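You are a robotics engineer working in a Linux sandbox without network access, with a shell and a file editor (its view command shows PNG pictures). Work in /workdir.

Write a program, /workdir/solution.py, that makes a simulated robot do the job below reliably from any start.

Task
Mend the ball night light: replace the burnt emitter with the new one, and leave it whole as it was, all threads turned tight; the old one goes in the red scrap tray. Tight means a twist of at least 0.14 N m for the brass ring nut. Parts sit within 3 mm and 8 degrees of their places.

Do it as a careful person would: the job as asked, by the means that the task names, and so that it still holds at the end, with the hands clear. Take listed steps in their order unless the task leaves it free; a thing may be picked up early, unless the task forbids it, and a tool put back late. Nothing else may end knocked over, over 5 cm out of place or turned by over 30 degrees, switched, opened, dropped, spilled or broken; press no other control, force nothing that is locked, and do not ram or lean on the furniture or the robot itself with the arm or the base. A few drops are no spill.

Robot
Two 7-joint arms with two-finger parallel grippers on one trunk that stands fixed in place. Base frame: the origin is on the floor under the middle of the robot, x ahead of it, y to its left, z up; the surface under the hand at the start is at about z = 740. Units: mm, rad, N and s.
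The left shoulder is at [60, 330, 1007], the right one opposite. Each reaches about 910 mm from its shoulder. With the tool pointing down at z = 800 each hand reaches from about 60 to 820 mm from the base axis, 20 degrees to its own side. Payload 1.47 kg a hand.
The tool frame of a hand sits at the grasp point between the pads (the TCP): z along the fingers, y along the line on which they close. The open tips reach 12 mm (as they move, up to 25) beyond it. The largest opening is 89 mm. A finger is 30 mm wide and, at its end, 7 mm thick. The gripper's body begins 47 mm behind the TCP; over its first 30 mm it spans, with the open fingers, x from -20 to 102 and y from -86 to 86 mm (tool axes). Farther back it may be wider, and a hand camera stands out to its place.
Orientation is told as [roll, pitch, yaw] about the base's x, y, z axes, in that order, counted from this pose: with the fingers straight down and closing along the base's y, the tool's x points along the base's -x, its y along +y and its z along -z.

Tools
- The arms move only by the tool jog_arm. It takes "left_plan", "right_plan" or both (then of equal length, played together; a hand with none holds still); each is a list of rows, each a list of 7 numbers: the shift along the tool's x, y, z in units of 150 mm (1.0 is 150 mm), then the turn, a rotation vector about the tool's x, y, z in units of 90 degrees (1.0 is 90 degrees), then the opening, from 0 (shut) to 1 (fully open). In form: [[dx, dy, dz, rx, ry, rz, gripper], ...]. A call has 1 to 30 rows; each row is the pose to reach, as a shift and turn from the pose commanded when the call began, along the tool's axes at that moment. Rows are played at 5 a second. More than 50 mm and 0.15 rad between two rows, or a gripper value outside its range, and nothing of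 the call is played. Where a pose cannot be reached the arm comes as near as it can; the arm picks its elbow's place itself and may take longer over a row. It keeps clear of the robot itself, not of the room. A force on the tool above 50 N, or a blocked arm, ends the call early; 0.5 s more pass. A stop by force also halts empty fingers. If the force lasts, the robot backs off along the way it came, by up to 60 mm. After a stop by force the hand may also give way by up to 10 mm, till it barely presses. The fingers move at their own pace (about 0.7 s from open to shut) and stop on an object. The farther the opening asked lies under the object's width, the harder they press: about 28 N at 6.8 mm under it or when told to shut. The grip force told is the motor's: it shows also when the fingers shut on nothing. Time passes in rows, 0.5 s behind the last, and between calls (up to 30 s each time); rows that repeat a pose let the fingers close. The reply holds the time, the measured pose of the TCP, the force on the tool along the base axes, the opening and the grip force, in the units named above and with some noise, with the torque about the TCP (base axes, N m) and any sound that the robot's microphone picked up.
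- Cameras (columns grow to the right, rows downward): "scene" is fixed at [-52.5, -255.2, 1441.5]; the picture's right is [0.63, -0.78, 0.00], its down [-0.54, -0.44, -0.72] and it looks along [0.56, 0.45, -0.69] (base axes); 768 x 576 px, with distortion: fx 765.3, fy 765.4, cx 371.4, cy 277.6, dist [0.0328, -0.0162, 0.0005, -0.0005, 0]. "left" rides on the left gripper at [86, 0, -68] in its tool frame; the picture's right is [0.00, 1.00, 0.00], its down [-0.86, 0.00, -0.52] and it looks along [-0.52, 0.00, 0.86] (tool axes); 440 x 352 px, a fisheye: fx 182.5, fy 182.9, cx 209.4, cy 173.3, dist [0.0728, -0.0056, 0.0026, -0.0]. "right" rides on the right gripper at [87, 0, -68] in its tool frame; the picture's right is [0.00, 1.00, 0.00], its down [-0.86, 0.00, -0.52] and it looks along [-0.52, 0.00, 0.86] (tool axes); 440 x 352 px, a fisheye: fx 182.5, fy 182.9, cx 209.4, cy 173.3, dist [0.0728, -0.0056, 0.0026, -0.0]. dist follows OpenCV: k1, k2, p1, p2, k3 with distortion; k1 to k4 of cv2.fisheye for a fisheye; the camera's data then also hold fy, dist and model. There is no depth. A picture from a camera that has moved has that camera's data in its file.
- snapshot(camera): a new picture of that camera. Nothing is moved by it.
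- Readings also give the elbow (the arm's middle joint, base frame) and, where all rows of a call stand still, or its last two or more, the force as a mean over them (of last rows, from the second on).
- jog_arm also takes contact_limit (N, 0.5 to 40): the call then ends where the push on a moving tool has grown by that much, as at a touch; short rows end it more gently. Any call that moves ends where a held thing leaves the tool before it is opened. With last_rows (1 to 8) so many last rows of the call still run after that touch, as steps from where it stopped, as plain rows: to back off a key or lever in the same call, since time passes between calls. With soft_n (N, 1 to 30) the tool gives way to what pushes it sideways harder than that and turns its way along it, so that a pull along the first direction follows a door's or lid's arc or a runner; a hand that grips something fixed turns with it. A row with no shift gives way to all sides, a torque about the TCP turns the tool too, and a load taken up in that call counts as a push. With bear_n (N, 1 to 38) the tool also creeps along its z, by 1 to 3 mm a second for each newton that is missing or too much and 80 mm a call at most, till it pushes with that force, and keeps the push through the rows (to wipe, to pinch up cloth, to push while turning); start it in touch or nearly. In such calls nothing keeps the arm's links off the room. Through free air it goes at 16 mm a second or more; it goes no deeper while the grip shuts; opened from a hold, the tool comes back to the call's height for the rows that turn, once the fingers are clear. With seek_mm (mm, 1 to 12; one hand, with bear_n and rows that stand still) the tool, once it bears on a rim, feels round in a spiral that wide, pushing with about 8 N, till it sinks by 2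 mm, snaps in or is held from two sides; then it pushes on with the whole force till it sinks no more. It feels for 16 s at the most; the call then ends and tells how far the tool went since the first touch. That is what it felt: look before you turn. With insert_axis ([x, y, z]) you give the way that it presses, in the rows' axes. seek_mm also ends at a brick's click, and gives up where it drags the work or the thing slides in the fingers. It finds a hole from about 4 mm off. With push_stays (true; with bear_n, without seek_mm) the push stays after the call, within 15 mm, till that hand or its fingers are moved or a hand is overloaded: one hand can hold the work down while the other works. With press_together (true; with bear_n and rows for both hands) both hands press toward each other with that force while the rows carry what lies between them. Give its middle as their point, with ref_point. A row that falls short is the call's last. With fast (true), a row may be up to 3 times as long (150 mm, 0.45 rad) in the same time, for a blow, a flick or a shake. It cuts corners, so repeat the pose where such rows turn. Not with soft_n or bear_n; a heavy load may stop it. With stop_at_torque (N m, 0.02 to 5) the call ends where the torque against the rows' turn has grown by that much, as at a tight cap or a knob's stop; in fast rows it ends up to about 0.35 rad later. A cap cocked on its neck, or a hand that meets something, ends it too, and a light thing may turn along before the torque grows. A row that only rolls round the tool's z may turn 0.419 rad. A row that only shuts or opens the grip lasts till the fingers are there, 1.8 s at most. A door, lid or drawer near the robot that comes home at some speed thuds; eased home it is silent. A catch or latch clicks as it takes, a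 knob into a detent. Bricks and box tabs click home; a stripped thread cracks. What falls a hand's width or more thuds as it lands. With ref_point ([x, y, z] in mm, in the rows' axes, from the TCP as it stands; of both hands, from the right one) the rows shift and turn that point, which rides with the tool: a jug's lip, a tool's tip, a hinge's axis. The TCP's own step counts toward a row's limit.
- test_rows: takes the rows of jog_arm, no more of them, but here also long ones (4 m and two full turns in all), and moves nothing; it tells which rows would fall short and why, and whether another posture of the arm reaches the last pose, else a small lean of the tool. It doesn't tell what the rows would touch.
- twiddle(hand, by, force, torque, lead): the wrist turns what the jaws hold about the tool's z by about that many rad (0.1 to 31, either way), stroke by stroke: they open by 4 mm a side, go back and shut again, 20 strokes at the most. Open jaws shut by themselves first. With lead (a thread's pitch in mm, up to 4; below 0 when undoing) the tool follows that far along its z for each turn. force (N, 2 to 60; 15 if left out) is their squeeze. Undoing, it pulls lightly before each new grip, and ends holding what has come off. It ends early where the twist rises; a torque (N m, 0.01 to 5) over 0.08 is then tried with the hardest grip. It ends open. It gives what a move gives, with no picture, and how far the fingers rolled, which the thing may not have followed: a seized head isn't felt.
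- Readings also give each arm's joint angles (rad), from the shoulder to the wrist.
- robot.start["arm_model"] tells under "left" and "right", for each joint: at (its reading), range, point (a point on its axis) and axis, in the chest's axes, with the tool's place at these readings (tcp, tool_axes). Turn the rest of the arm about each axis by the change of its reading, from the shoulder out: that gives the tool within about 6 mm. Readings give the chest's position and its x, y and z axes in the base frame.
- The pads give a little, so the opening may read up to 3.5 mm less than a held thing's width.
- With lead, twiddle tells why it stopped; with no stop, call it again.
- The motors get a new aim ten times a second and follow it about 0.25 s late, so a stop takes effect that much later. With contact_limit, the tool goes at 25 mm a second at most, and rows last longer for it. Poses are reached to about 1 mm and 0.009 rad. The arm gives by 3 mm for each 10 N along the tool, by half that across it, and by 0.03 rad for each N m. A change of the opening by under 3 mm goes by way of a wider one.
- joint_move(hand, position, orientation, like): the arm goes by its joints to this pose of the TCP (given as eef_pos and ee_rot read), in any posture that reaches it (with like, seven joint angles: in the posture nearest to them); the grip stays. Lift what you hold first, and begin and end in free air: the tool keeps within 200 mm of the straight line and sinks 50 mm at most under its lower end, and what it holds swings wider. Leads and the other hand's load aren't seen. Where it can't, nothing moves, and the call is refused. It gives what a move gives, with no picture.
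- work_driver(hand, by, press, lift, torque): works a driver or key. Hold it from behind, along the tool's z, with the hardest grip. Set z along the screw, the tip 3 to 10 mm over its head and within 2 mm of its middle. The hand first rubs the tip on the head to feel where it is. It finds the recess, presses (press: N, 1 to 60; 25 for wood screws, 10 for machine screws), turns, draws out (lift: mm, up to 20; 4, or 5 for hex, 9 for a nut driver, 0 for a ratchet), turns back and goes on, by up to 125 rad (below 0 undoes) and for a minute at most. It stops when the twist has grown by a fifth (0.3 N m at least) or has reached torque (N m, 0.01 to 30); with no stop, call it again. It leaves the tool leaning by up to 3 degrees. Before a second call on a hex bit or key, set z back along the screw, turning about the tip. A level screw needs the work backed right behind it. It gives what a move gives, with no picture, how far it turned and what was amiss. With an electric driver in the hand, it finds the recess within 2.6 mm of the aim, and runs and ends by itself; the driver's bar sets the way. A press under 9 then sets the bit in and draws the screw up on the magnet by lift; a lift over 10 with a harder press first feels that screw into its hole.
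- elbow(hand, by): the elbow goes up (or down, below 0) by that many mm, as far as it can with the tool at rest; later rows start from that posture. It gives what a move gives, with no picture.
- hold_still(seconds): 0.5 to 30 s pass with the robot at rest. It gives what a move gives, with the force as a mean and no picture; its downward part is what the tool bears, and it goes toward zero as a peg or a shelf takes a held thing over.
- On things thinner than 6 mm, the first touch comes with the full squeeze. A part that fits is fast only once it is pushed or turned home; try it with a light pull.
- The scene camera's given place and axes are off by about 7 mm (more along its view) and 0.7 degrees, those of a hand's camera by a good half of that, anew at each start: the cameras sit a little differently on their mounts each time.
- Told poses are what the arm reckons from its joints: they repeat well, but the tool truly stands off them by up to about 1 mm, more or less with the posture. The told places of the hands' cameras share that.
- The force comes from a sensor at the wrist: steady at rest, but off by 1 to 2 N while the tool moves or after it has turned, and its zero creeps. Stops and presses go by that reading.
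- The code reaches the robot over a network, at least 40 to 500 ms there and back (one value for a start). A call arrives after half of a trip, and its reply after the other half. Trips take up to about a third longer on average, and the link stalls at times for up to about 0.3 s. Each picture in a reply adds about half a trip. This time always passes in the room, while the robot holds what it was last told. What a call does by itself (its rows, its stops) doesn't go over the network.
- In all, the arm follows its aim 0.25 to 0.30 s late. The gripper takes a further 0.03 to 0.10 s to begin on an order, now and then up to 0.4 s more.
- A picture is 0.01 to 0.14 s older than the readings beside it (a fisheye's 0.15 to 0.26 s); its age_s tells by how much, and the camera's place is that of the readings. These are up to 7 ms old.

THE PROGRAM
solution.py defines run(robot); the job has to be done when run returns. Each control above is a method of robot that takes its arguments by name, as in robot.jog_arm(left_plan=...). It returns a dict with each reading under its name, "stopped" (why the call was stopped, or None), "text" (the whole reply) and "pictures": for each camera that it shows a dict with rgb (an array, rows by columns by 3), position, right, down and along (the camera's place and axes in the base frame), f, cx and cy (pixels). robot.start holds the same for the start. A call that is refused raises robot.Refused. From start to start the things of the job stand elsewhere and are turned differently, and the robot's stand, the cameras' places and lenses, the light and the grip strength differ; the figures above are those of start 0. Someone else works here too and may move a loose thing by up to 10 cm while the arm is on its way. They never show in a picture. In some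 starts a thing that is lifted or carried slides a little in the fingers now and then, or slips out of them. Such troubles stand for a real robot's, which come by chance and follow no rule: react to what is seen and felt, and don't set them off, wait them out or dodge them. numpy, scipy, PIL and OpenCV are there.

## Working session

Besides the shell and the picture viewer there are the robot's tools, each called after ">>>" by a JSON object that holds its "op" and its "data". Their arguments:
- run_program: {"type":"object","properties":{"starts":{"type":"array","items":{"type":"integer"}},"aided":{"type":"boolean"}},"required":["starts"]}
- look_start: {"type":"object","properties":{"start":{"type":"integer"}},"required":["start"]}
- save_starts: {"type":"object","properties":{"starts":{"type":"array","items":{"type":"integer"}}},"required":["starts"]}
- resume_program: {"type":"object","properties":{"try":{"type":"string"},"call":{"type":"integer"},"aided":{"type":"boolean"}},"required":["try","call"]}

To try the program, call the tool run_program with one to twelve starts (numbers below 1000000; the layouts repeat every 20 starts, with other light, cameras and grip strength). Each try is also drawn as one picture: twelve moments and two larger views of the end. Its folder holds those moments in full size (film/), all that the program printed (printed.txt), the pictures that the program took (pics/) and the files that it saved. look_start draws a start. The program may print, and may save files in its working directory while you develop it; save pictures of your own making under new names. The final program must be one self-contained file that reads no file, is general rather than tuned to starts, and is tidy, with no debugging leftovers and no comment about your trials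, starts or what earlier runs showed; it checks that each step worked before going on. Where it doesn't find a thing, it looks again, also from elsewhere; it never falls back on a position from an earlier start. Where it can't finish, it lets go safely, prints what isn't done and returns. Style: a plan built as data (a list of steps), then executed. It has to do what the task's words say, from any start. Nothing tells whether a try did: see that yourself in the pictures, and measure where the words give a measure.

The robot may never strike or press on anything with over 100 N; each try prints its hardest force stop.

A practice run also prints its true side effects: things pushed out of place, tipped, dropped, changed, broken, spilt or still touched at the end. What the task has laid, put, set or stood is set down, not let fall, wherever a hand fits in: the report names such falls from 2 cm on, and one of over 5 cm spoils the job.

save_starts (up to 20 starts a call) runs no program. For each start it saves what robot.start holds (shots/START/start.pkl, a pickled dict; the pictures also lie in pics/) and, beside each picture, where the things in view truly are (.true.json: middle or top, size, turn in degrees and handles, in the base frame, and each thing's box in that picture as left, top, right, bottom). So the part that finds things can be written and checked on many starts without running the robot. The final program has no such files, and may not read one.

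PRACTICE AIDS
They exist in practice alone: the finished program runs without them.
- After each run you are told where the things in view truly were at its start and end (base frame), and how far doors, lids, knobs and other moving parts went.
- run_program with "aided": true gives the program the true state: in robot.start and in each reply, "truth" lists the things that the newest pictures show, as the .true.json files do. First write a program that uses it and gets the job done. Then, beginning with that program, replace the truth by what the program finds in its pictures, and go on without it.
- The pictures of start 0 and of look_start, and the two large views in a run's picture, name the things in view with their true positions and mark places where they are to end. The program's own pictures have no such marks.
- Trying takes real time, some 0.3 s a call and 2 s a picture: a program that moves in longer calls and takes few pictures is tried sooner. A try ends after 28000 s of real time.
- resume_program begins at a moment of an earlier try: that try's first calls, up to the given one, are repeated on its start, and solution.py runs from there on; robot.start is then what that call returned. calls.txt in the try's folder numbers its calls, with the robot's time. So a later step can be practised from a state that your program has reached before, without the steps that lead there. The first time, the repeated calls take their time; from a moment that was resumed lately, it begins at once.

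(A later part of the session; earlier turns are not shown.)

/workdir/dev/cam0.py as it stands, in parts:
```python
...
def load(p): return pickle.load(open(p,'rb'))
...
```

View /tmp/a.png

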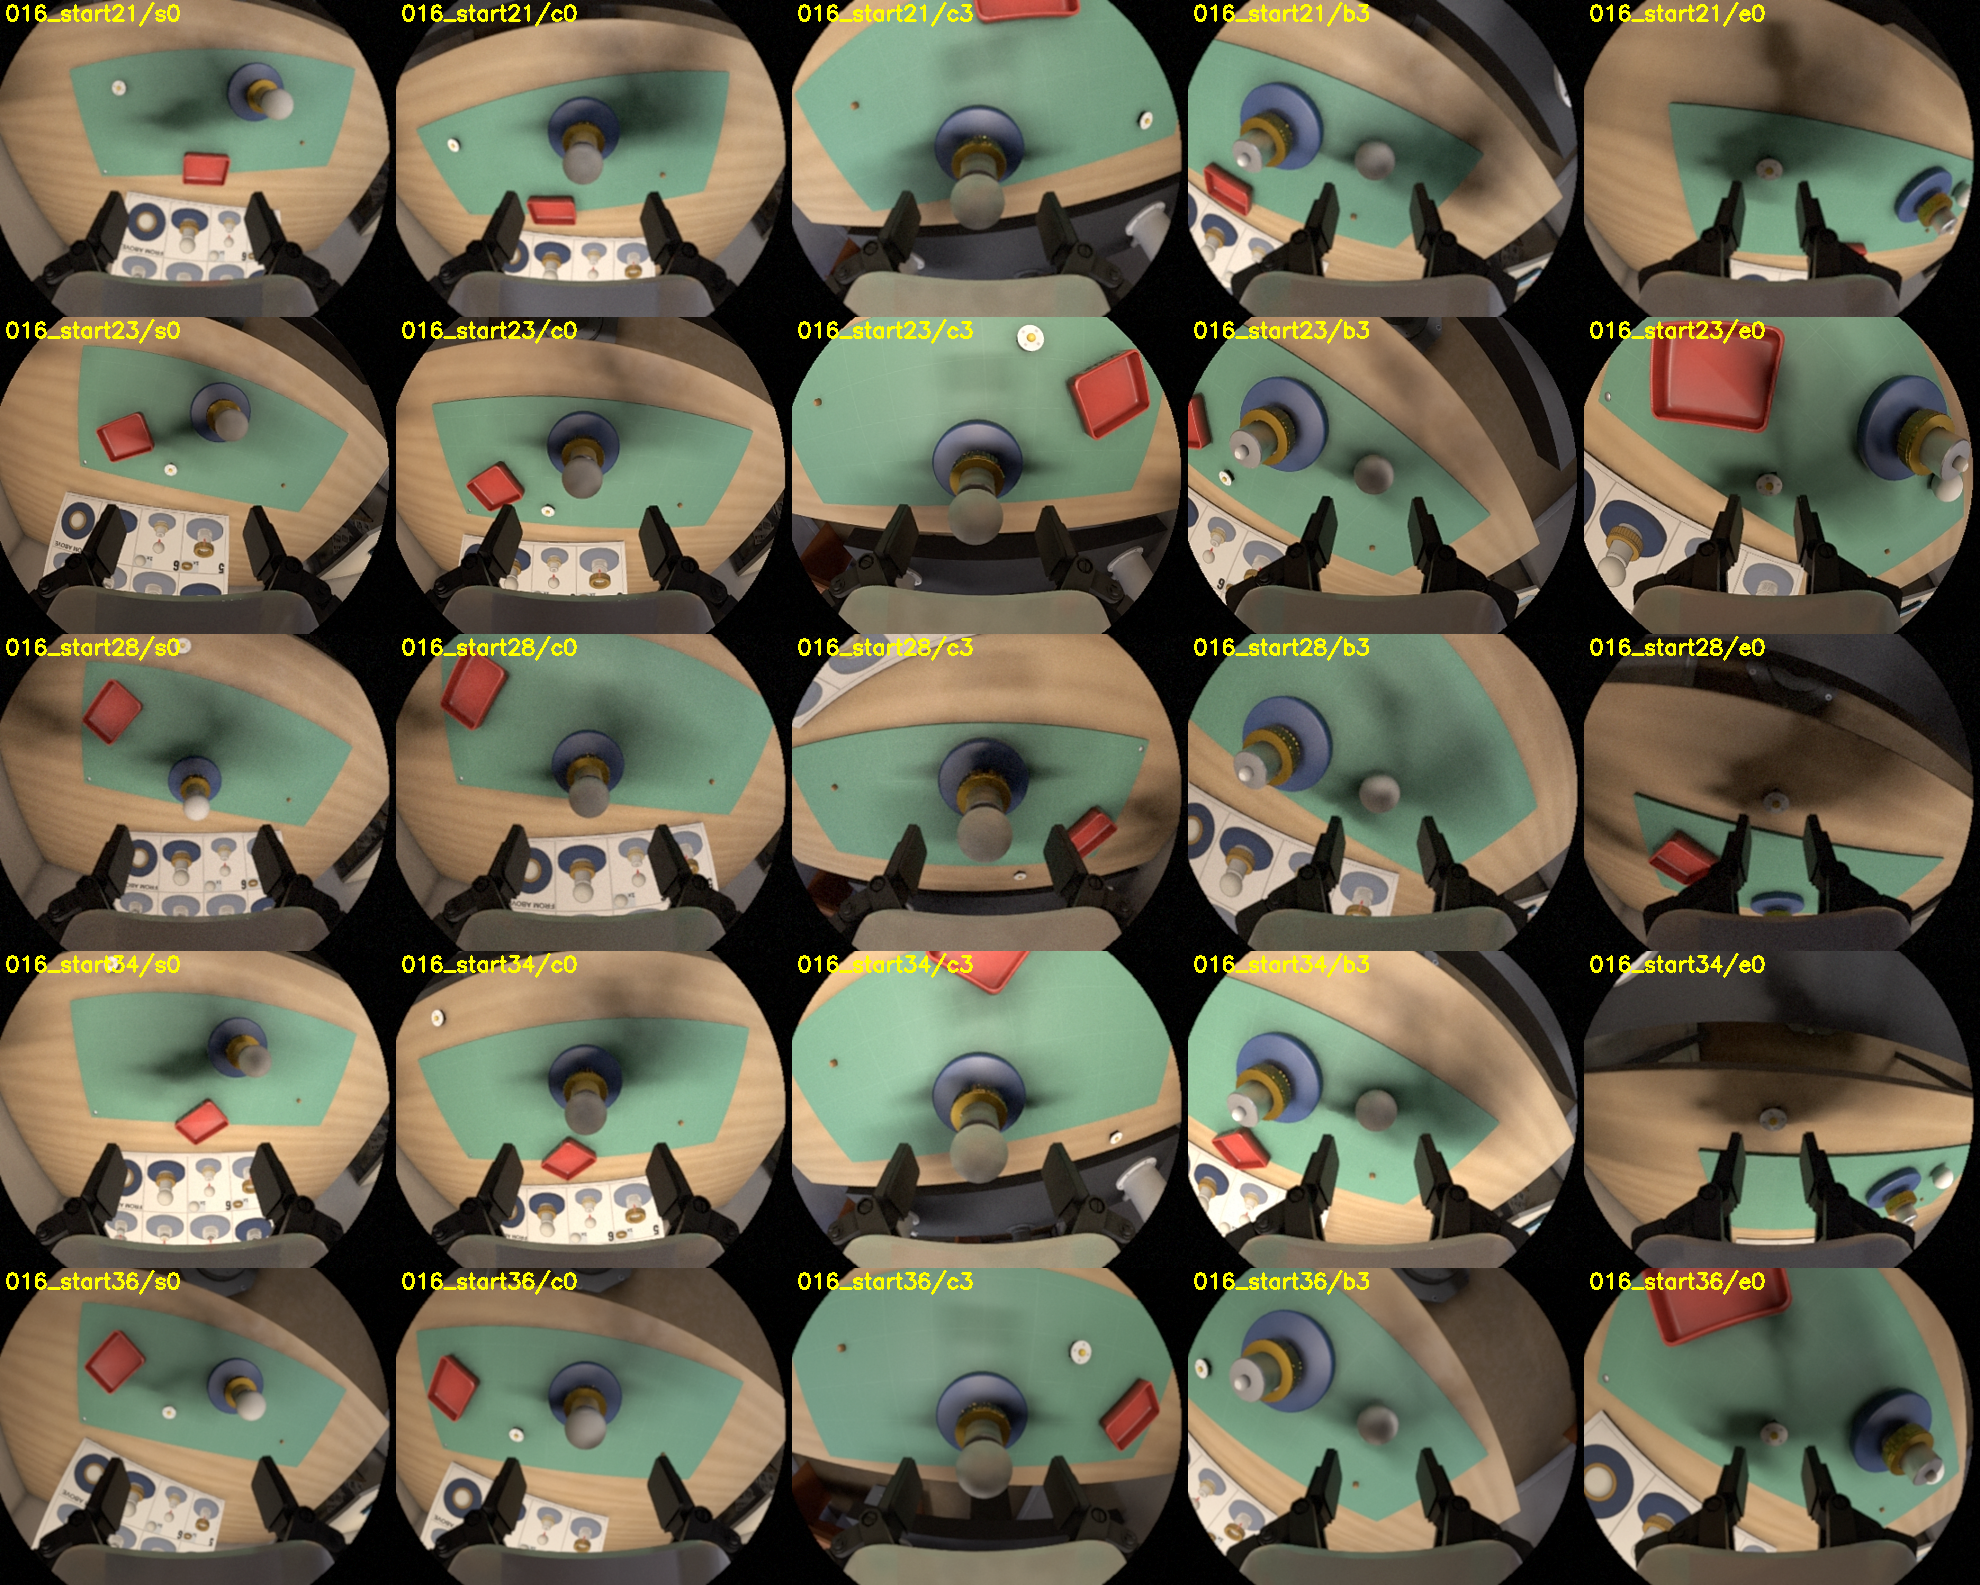

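```bash
cd /workdir && ls && ls dev runs && cat dev/lib0.py dev/cam0.py dev/e20.py dev/mont.py; nproc; free -g
```

```text
dev
pics
runs
shots
solution.py
start0
dev:
cam0.py
e1.py
e10.py
e11.py
e12.py
e13.py
e14.py
e2.py
e20.py
e3.py
e4.py
e5.py
e6.py
e7.py
e8.py
e9.py
lib0.py
mont.py

runs:
002_start0
003_start0
004_start0
005_start0
006_start0
007_start0
008_start0
009_start0
010_start0
011_start0
012_start0
013_start0
014_start0
015_start0
016_start21
016_start22
016_start23
016_start24
016_start28
016_start32
016_start34
016_start36
import numpy as np, cv2, pickle
from scipy.spatial.transform import Rotation as Rot
DOWN = np.diag([-1., 1., -1.])
def ori(yaw=0., pitch=0., roll=0.):
    return Rot.from_euler('xyz', [roll, pitch, yaw]).as_matrix() @ DOWN
class Hand:
    def __init__(s, ctx, name):
        s.c = ctx; s.n = name; s.g = min(1., ctx.last[name+'_grip_width']/88.7)
        if ctx.last[name+'_grasp_force']>3: s.g=max(0,(ctx.last[name+'_grip_width']-7)/89)
    @property
    def p(s): return np.array(s.c.last[s.n+'_eef_pos'], float)
    @property
    def R(s): return Rot.from_euler('xyz', s.c.last[s.n+'_ee_rot']).as_matrix() @ DOWN
    @property
    def F(s): return np.array(s.c.last[s.n+'_ft_force'], float)
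    @property
    def w(s): return s.c.last[s.n+'_grip_width']
    def say(s, tag=''):
        r = s.c.last; n = s.n
        extra=[l for l in r['text'].split('\n') if not l.startswith(('left','right','chest','clock'))]
        print(s.c.k, tag, n[0], 't', r['clock'], r[n+'_eef_pos'], r[n+'_ee_rot'], 'F', r[n+'_ft_force'], 'T', r[n+'_wrist_torque'], 'w', r[n+'_grip_width'], 'g', r[n+'_grasp_force'], 'j7', r[n+'_joint angles'][6], [x[:60] for x in extra] or '')
    def jog(s, rows, tag='', **kw):
        r = s.c.call('jog_arm', **{s.n+'_plan': [[float(x) for x in q] for q in rows]}, **kw); s.say(tag); return r
    def move(s, p=None, R=None, mm=None, step=30., turn=0.14, hold=0, tag='move', **kw):
        if mm is not None: s.g = float(np.clip(mm/89., 0, 1))
        while True:
            R0 = s.R; d = np.zeros(3) if p is None else R0.T @ (np.array(p)-s.p)
            rv = np.zeros(3) if R is None else Rot.from_matrix(R0.T @ R).as_rotvec()
            n = max(1, int(np.ceil(max(np.linalg.norm(d)/step, np.linalg.norm(rv)/turn))))
            rows = [[*(d*i/n/150), *(rv*i/n/(np.pi/2)), s.g] for i in range(1, n+1)]
            rows += [rows[-1]]*hold
            r = s.jog(rows[:30], tag=tag, **kw)
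            if n <= 30 or r['stopped']: return r
    def shift(s, d, **kw): return s.move(s.p+np.array(d), **kw)
    def grip(s, mm, n=3, **kw):
        s.g = float(np.clip(mm/89., 0, 1))
        return s.jog([[0]*6+[s.g]]*n, tag='grip', **kw)
    def roll(s, a, dz=0., step=0.2, **kw):
        n=max(1,int(np.ceil(abs(a)/step)))
        return s.jog([[0,0,dz*i/n/150,0,0,a*i/n/(np.pi/2),s.g] for i in range(1,n+1)],tag='roll',**kw)
    def snap(s, name, cam=None):
        return s.c.snap(cam or s.n, name)
class Ctx:
    def __init__(s, robot):
        s.r = robot; s.last = dict(robot.start); s.k=0; s.T={}; s.upd(robot.start)
        s.L = Hand(s, 'left'); s.Rr = Hand(s, 'right')
    def upd(s,r):
        t=r.get('truth')
        if t:
            if isinstance(t,dict): t=t.get('things',[])
            for x in t:
                if 'centre' in x: s.T[x['name']]=x
    def call(s, f, **kw):
        r = getattr(s.r, f)(**kw); s.k+=1
        s.last.update(r); s.upd(r); return r
    def snap(s, cam, name):
        r = s.call('snapshot', camera=cam)
        pic = r['pictures'][cam]
        pickle.dump({'pic':pic,'state':{k:v for k,v in s.last.items() if k not in('pictures',)}}, open(name+'.pkl','wb'))
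        cv2.imwrite(name+'.png', pic['rgb'][:, :, ::-1]); return pic
    def truth(s,*names):
        for n,t in s.T.items():
            if any(k in n for k in names): print('   TRUE',n,t['centre'],t['size'],'yaw',t['yaw'],'tilt',t['tilt'],t['foot_top_z'])
import numpy as np, cv2, pickle
def load(p): return pickle.load(open(p,'rb'))
def axes(pic):
    M=np.array([pic['right'],pic['down'],pic['along']],float); u,_,vt=np.linalg.svd(M); return u@vt
def proj(pic,P):
    q=(np.asarray(P,float)-pic['position'])@axes(pic).T; k=pic['dist']
    if pic['model']=='fisheye':
        r=np.hypot(q[...,0],q[...,1])+1e-9; th=np.arctan2(r,q[...,2]); t2=th*th
        s=th*(1+t2*(k[0]+t2*(k[1]+t2*(k[2]+t2*k[3]))))/r; x,y=q[...,0]*s,q[...,1]*s
    else:
        a,b=q[...,0]/q[...,2],q[...,1]/q[...,2]; r2=a*a+b*b; s=1+r2*(k[0]+r2*(k[1]+r2*k[4]))
        x=a*s+2*k[2]*a*b+k[3]*(r2+2*a*a); y=b*s+k[2]*(r2+2*b*b)+2*k[3]*a*b
    return np.stack([pic['f']*x+pic['cx'],pic['fy']*y+pic['cy']],-1)
def ray(pic,uv):
    K=np.array([[pic['f'],0,pic['cx']],[0,pic['fy'],pic['cy']],[0,0,1.]]); uv=np.array(uv,float).reshape(-1,1,2)
    n=(cv2.fisheye.undistortPoints if pic['model']=='fisheye' else cv2.undistortPoints)(uv,K,np.array(pic['dist'],float))[:,0]
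    d=np.c_[n,np.ones(len(n))]@axes(pic); return d/np.linalg.norm(d,axis=1)[:,None]
def onz(pic,uv,z):
    d=ray(pic,uv); return pic['position']+d*((z-pic['position'][2])/d[:,2])[:,None]
def ortho(pic,c,half,res):
    g=np.arange(-half,half+1e-6,res); X,Y=np.meshgrid(c[0]-g,c[1]-g,indexing='ij')
    uv=proj(pic,np.stack([X,Y,X*0+c[2]],-1)).astype(np.float32)
    return cv2.remap(pic['rgb'],uv[...,0],uv[...,1],cv2.INTER_CUBIC)
class Arm2(Hand):
    def init(s):
        s.side=1 if s.n=='left' else -1; s.sh=np.array([60,330*s.side]); s.cp=s.p; s.cR=s.R
        want=s.az(s.p)+s.side*(s.c.last[s.n+'_joint angles'][6]+np.pi); y=s.c.last[s.n+'_ee_rot'][2]
        s.yaw=y+2*np.pi*round((want-y)/2/np.pi); return s
    def az(s,p): return np.arctan2(p[1]-s.sh[1],p[0]-s.sh[0])
    def y(s,p,psi): return s.az(p)+s.side*psi
    def go(s,p,yaw=None,mm=None,step=40,hold=0,tag='go',**kw):
        if mm is not None: s.g=mm/89
        yaw=s.yaw if yaw is None else yaw; p=np.array(p,float); d=np.linalg.norm(p-s.cp)
        n=max(1,int(np.ceil(max(d/step,abs(yaw-s.yaw)/(0.14 if d>1e-6 else 0.4)))))
        way=[(s.cp+(p-s.cp)*i/n,s.yaw+(yaw-s.yaw)*i/n) for i in range(1,n+1)]; way+=way[-1:]*hold
        for k in range(0,len(way),30):
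            w=way[k:k+30]
            r=s.jog([[*(s.cR.T@(q-s.cp)/150),*(Rot.from_matrix(s.cR.T@ori(a)).as_rotvec()/(np.pi/2)),s.g] for q,a in w],tag=tag,**kw)
            s.cp,s.yaw=w[-1]; s.cR=ori(s.yaw)
            if r['stopped']: s.cp=np.array([*s.cp[:2],s.p[2]]) if 'contact_limit' in kw else s.p; break
        print('     err',np.round(s.p-s.cp,1),'elbow',s.c.last[s.n+'_elbow'],'psi-j7',round(s.side*(s.yaw-s.az(s.cp))-np.pi-s.c.last[s.n+'_joint angles'][6],2))
        if np.linalg.norm(s.p-s.cp)>3: print(r['text'][-600:])
        return r
def run(robot):
    c=Ctx(robot); L=Arm2(c,'left').init(); R=Arm2(c,'right').init()
    f=np.array(c.T['night light foot']['centre'][:2]); E=c.T['new emitter']; e=np.array(E['centre'][:2]); ez=max(740,E['foot_top_z'][0]); b=np.array(c.T['green project board']['centre'][:2])
    R.go([330,-340,1220],-0.6)
    p=[min(b[0],560),b[1]-70,960]; L.go(p,L.y(p,0.9)); L.snap('s0')
    L.go([*f,900],L.y(f,0.7),hold=1); L.snap('c0')
    L.go([*f,850],hold=1); L.snap('c1')
    for i,psi in enumerate([2.2,3.7,5.2]): L.go(L.cp,L.y(f,psi),hold=1); L.snap('c%d'%(i+2))
    L.go(L.cp,L.y(f,1.3))
    L.go([*f,840],mm=56,hold=2); L.snap('c5')
    L.grip(34,n=1); L.snap('b0')
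    L.go([*f,860],step=4,hold=1); L.snap('b1'); c.truth('ball')
    q=f+[-25,105]
    L.go([*q,860]); L.go([*q,782],hold=1); L.snap('b2'); c.truth('ball')
    L.go([*q,770],step=1.5,contact_limit=2); L.grip(56,n=1); L.go([*q,840],hold=1); L.snap('b3'); c.truth('ball')
    L.go([*q,865]); L.go([*e,865],L.y(e,1.3),mm=40); L.go([*e,ez+65],hold=1); L.snap('e0'); c.truth('new')
    if E['tilt']<5:
        e=np.array(c.T['new emitter']['centre'][:2]); L.go([*e,ez+65])
        L.go([*e,ez+28],hold=1,step=12); L.snap('e1'); L.grip(18,n=1); L.snap('e2'); L.go([*e,865],hold=1); L.snap('e3'); c.truth('new')
        q=f+[-25,180]
        L.go([*q,865],L.y(q,1.3)); L.go([*q,783],hold=1); L.snap('e4'); c.truth('new')
        L.go([*q,772],step=1.5,contact_limit=2); L.grip(40,n=1); L.go([*q,840],hold=1); L.snap('e5'); c.truth('new','ball')
import sys, cv2, numpy as np
# usage: mont.py dir cols scale [crop x0,y0,x1,y1] names...
d,cols,k=sys.argv[1],int(sys.argv[2]),float(sys.argv[3]); names=sys.argv[4:]
crop=None
if ',' in names[0]: crop=[int(v) for v in names[0].split(',')]; names=names[1:]
ims=[]
for n in names:
    im=cv2.imread(f'{d}/{n}.png')
    if crop: im=im[crop[1]:crop[3],crop[0]:crop[2]]
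    im=cv2.resize(im,None,fx=k,fy=k,interpolation=cv2.INTER_CUBIC)
    im=(255*(im/255.)**0.8).astype(np.uint8)
    cv2.putText(im,n,(5,20),0,0.7,(0,255,255),2); ims.append(im)
h=max(i.shape[0] for i in ims); w=max(i.shape[1] for i in ims)
ims=[np.pad(i,((0,h-i.shape[0]),(0,w-i.shape[1]),(0,0))) for i in ims]
while len(ims)%cols: ims.append(ims[0]*0)
cv2.imwrite('/tmp/a.png',np.vstack([np.hstack(ims[i:i+cols]) for i in range(0,len(ims),cols)]))
2
               total        used        free      shared  buff/cache   available
Mem:               3           0           3           0           0           3
Swap:              0           0           0
```

```bash
cd /workdir && ls runs/016_start21 runs/013_start0 shots/0 shots/0/pics && python dev/mont.py runs/016_start21 4 1 s0 c0 c1 c2 c5 b0 b1 b3 e0 e1 e3 e5; python -c "
import json;d=json.load(open('shots/0/pics/000_scene.true.json'));print(json.dumps(d)[:3500])"
```

```text
runs/013_start0:
calls.txt
film
film.png
p0.pkl
p0.png
p1.pkl
p1.png
p2.pkl
p2.png
p3.pkl
p3.png
p4.pkl
p4.png
pics
printed.txt
q1.pkl
q1.png
q2.pkl
q2.png
q3.pkl
q3.png
q4.pkl
q4.png
r1.pkl
r1.png
r2.pkl
r2.png
r3.pkl
r3.png
solution.py

runs/016_start21:
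b0.pkl
b0.png
b1.pkl
b1.png
b2.pkl
b2.png
b3.pkl
b3.png
c0.pkl
c0.png
c1.pkl
c1.png
c2.pkl
c2.png
c3.pkl
c3.png
c4.pkl
c4.png
c5.pkl
c5.png
calls.txt
e0.pkl
e0.png
e1.pkl
e1.png
e2.pkl
e2.png
e3.pkl
e3.png
e4.pkl
e4.png
e5.pkl
e5.png
film
film.png
pics
printed.txt
s0.pkl
s0.png
solution.py

shots/0:
pics
start.pkl

shots/0/pics:
000_left.json
000_left.png
000_left.true.json
000_right.json
000_right.png
000_right.true.json
000_scene.json
000_scene.png
000_scene.true.json
{"time_s": 0.0, "things": [{"name": "night light foot", "centre": [383.0, 83.0, 770.0], "size": [100.0, 100.0, 44.0], "yaw": -41.0, "tilt": 0, "foot_top_z": [748.0, 792.0], "box": [339, 354, 426, 429]}, {"name": "silver reflector", "centre": [383.0, 83.0, 803.0], "size": [39.0, 39.0, 38.0], "yaw": -41.0, "tilt": 0, "foot_top_z": [784.0, 822.0], "box": [368, 356, 398, 381]}, {"name": "new emitter", "centre": [337.0, -101.0, 755.0], "size": [24.0, 24.0, 15.0], "yaw": 61.0, "tilt": 0, "foot_top_z": [748.0, 763.0], "box": [488, 497, 512, 523]}, {"name": "brass ring nut", "centre": [383.0, 83.0, 783.0], "size": [52.0, 52.0, 16.0], "yaw": -41.0, "tilt": 0, "foot_top_z": [775.0, 791.0], "box": [360, 357, 406, 396]}, {"name": "night light ball", "centre": [383.0, 83.0, 834.0], "size": [40.0, 40.0, 39.0], "yaw": -41.0, "tilt": 0, "foot_top_z": [814.0, 853.0], "box": [365, 325, 401, 363]}, {"name": "red scrap tray", "top": [481.0, -59.0, 752.0], "size": [80.0, 60.0], "yaw": 5.0}, {"name": "red scrap tray", "centre": [481.0, -59.0, 759.0], "size": [90.0, 70.0, 22.0], "yaw": 5.0, "tilt": 0, "foot_top_z": [748.0, 770.0], "box": [491, 354, 580, 440]}, {"name": "green project board", "centre": [425.0, 12.0, 748.0], "size": [560.0, 240.0, 16.0], "yaw": -87.0, "tilt": 0, "foot_top_z": [740.0, 756.0], "box": [203, 252, 738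, 581]}, {"name": "night light leaflet", "centre": [716.0, 41.0, 873.0], "size": [420.0, 193.0, 265.0], "yaw": -99.0, "tilt": 0, "foot_top_z": [740.0, 1005.0], "box": [400, 15, 775, 387]}]}
```

View /tmp/a.png

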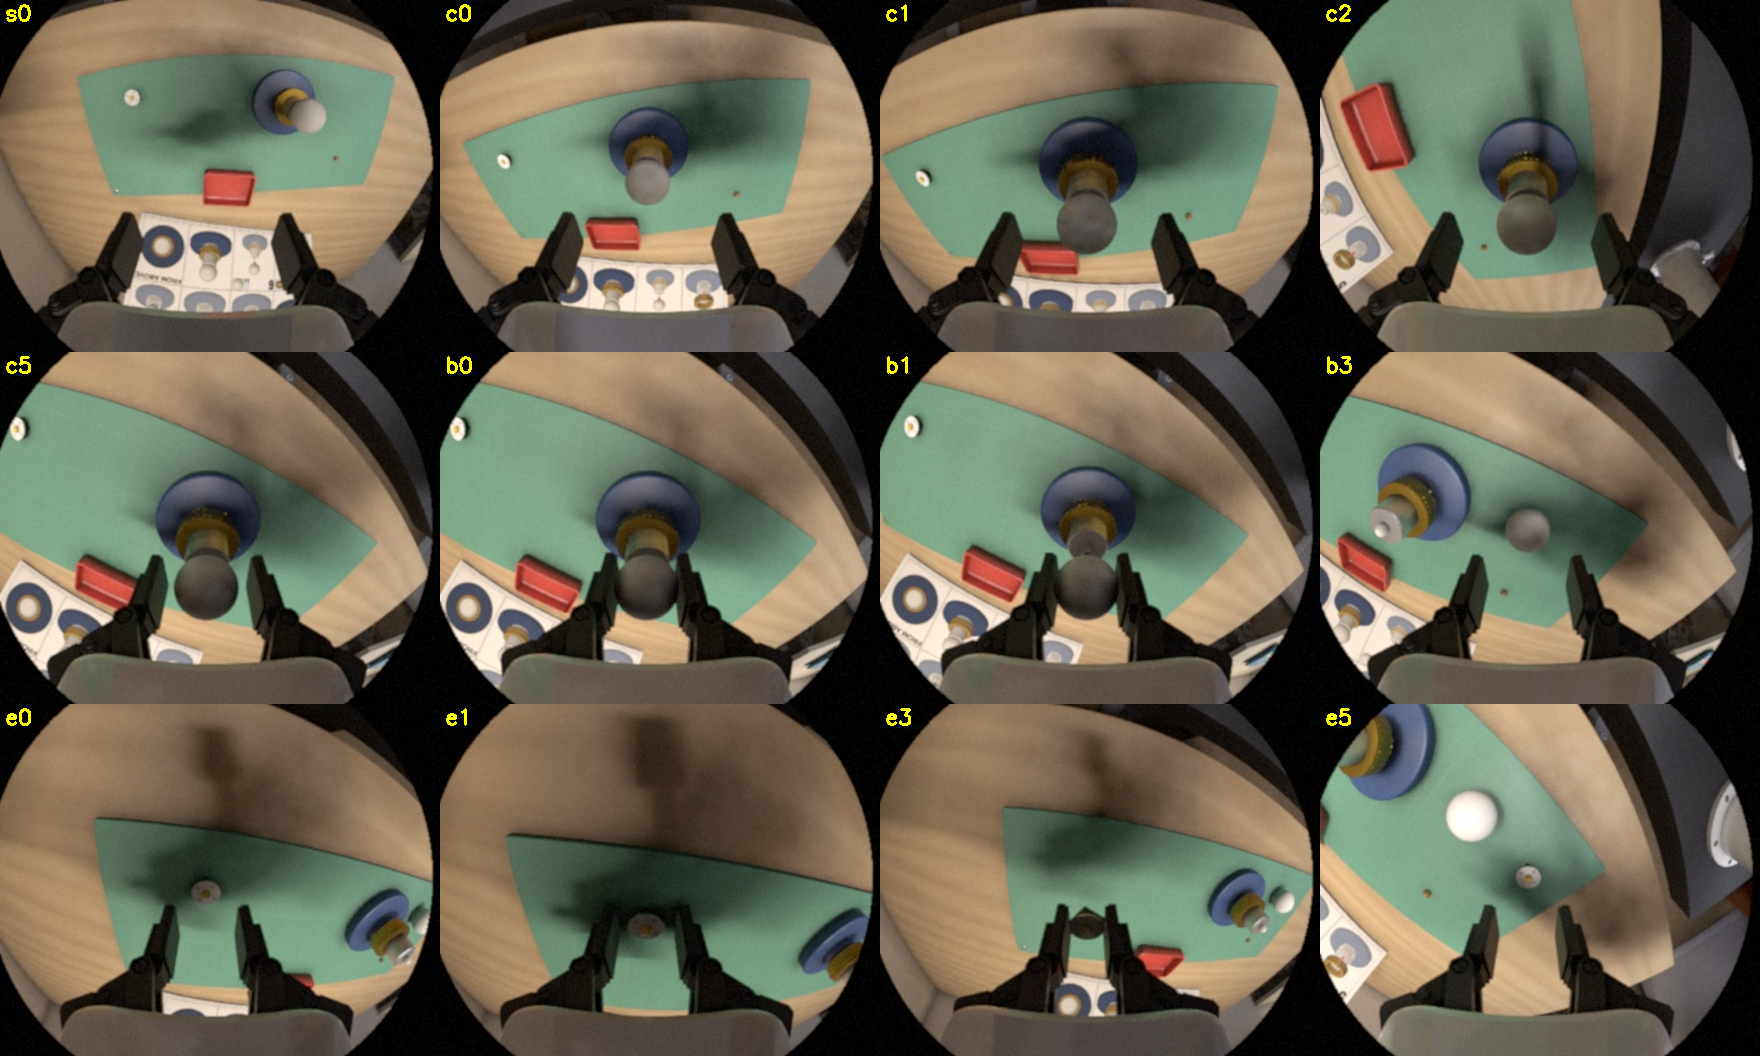

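View /workdir/start0/pics/000_scene.png

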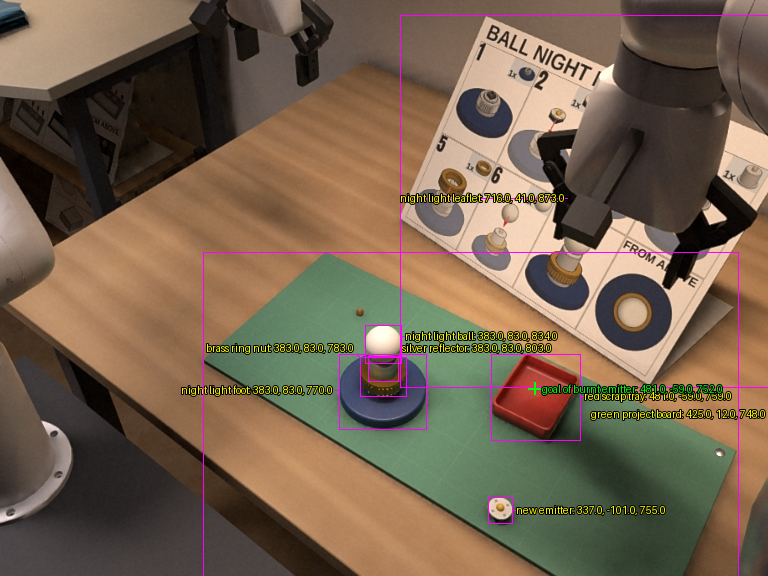

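```bash
cd /workdir && python dev/mont.py runs 5 1.5 100,20,320,260 008_start0/n0 008_start0/n1 008_start0/n2 008_start0/r0 008_start0/r1 008_start0/r2 008_start0/r3 008_start0/k0 009_start0/a0 009_start0/a1 009_start0/a2 009_start0/a3 009_start0/a4 009_start0/k0 011_start0/k0; python - <<'E'
import json,numpy as np,glob
for s in range(20):
    T={}
    for f in glob.glob(f'/workdir/shots/{s}/pics/*.true.json'):
        for t in json.load(open(f))['things']:
            if 'centre' in t: T[t['name']]=t
    o=[]
    for n in ['night light foot','new emitter','red scrap tray','green project board']:
        if n in T:
            c=T[n]['centre']; o.append(f"{n.split()[-1]} ({c[0]:.0f},{c[1]:.0f}) L{np.hypot(c[0]-60,c[1]-330):.0f}")
    print(s,' | '.join(o))
E
```

```text
0 foot (383,83) L407 | emitter (337,-101) L512 | tray (481,-59) L573 | board (425,12) L484
1 foot (350,53) L401 | emitter (352,-175) L583 | tray (507,-18) L566 | board (404,12) L468
2 foot (446,211) L404 | emitter (427,-28) L513 | tray (488,90) L491 | board (457,146) L438
3 foot (393,108) L400 | emitter (521,58) L535 | tray (480,-36) L557 | board (445,137) L431
4 foot (425,117) L423 | emitter (537,48) L554 | tray (359,-143) L560 | board (444,79) L459
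5 foot (408,99) L418 | emitter (316,-144) L539 | tray (416,-34) L509 | board (379,62) L417
6 foot (452,63) L474 | emitter (348,91) L374 | tray (348,-105) L522 | board (420,96) L429
7 foot (402,93) L416 | emitter (281,-30) L422 | tray (330,-137) L539 | board (391,53) L432
8 foot (501,27) L535 | emitter (281,-39) L430 | tray (401,-133) L575 | board (447,79) L461
9 foot (375,98) L391 | emitter (502,88) L504 | tray (373,-114) L543 | board (428,101) L433
10 foot (436,117) L432 | emitter (322,-148) L545 | tray (422,-137) L591 | board (466,88) L473
11 foot (455,65) L476 | emitter (336,48) L395 | tray (462,-82) L576 | board (412,108) L416
12 foot (708,32) L713 | emitter (582,-75) L661 | tray (700,-171) L813 | board (718,39) L719
13 foot (442,135) L429 | emitter (298,64) L357 | tray (408,-99) L552 | board (473,123) L462
14 foot (371,16) L442 | emitter (243,-191) L552 | tray (521,-29) L584 | board (412,8) L477
15 foot (366,93) L387 | emitter (460,97) L463 | tray (360,-162) L576 | board (413,62) L443
16 foot (533,97) L527 | emitter (619,4) L647 | tray (559,-110) L665 | board (570,91) L563
17 foot (459,121) L450 | emitter (417,18) L474 | tray (306,-75) L474 | board (429,78) L447
18 foot (449,61) L473 | emitter (554,30) L578 | tray (504,-81) L605 | board (464,66) L483
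19 foot (428,118) L425 | emitter (360,-102) L526 | tray (481,-84) L590 | board (457,75) L472
```

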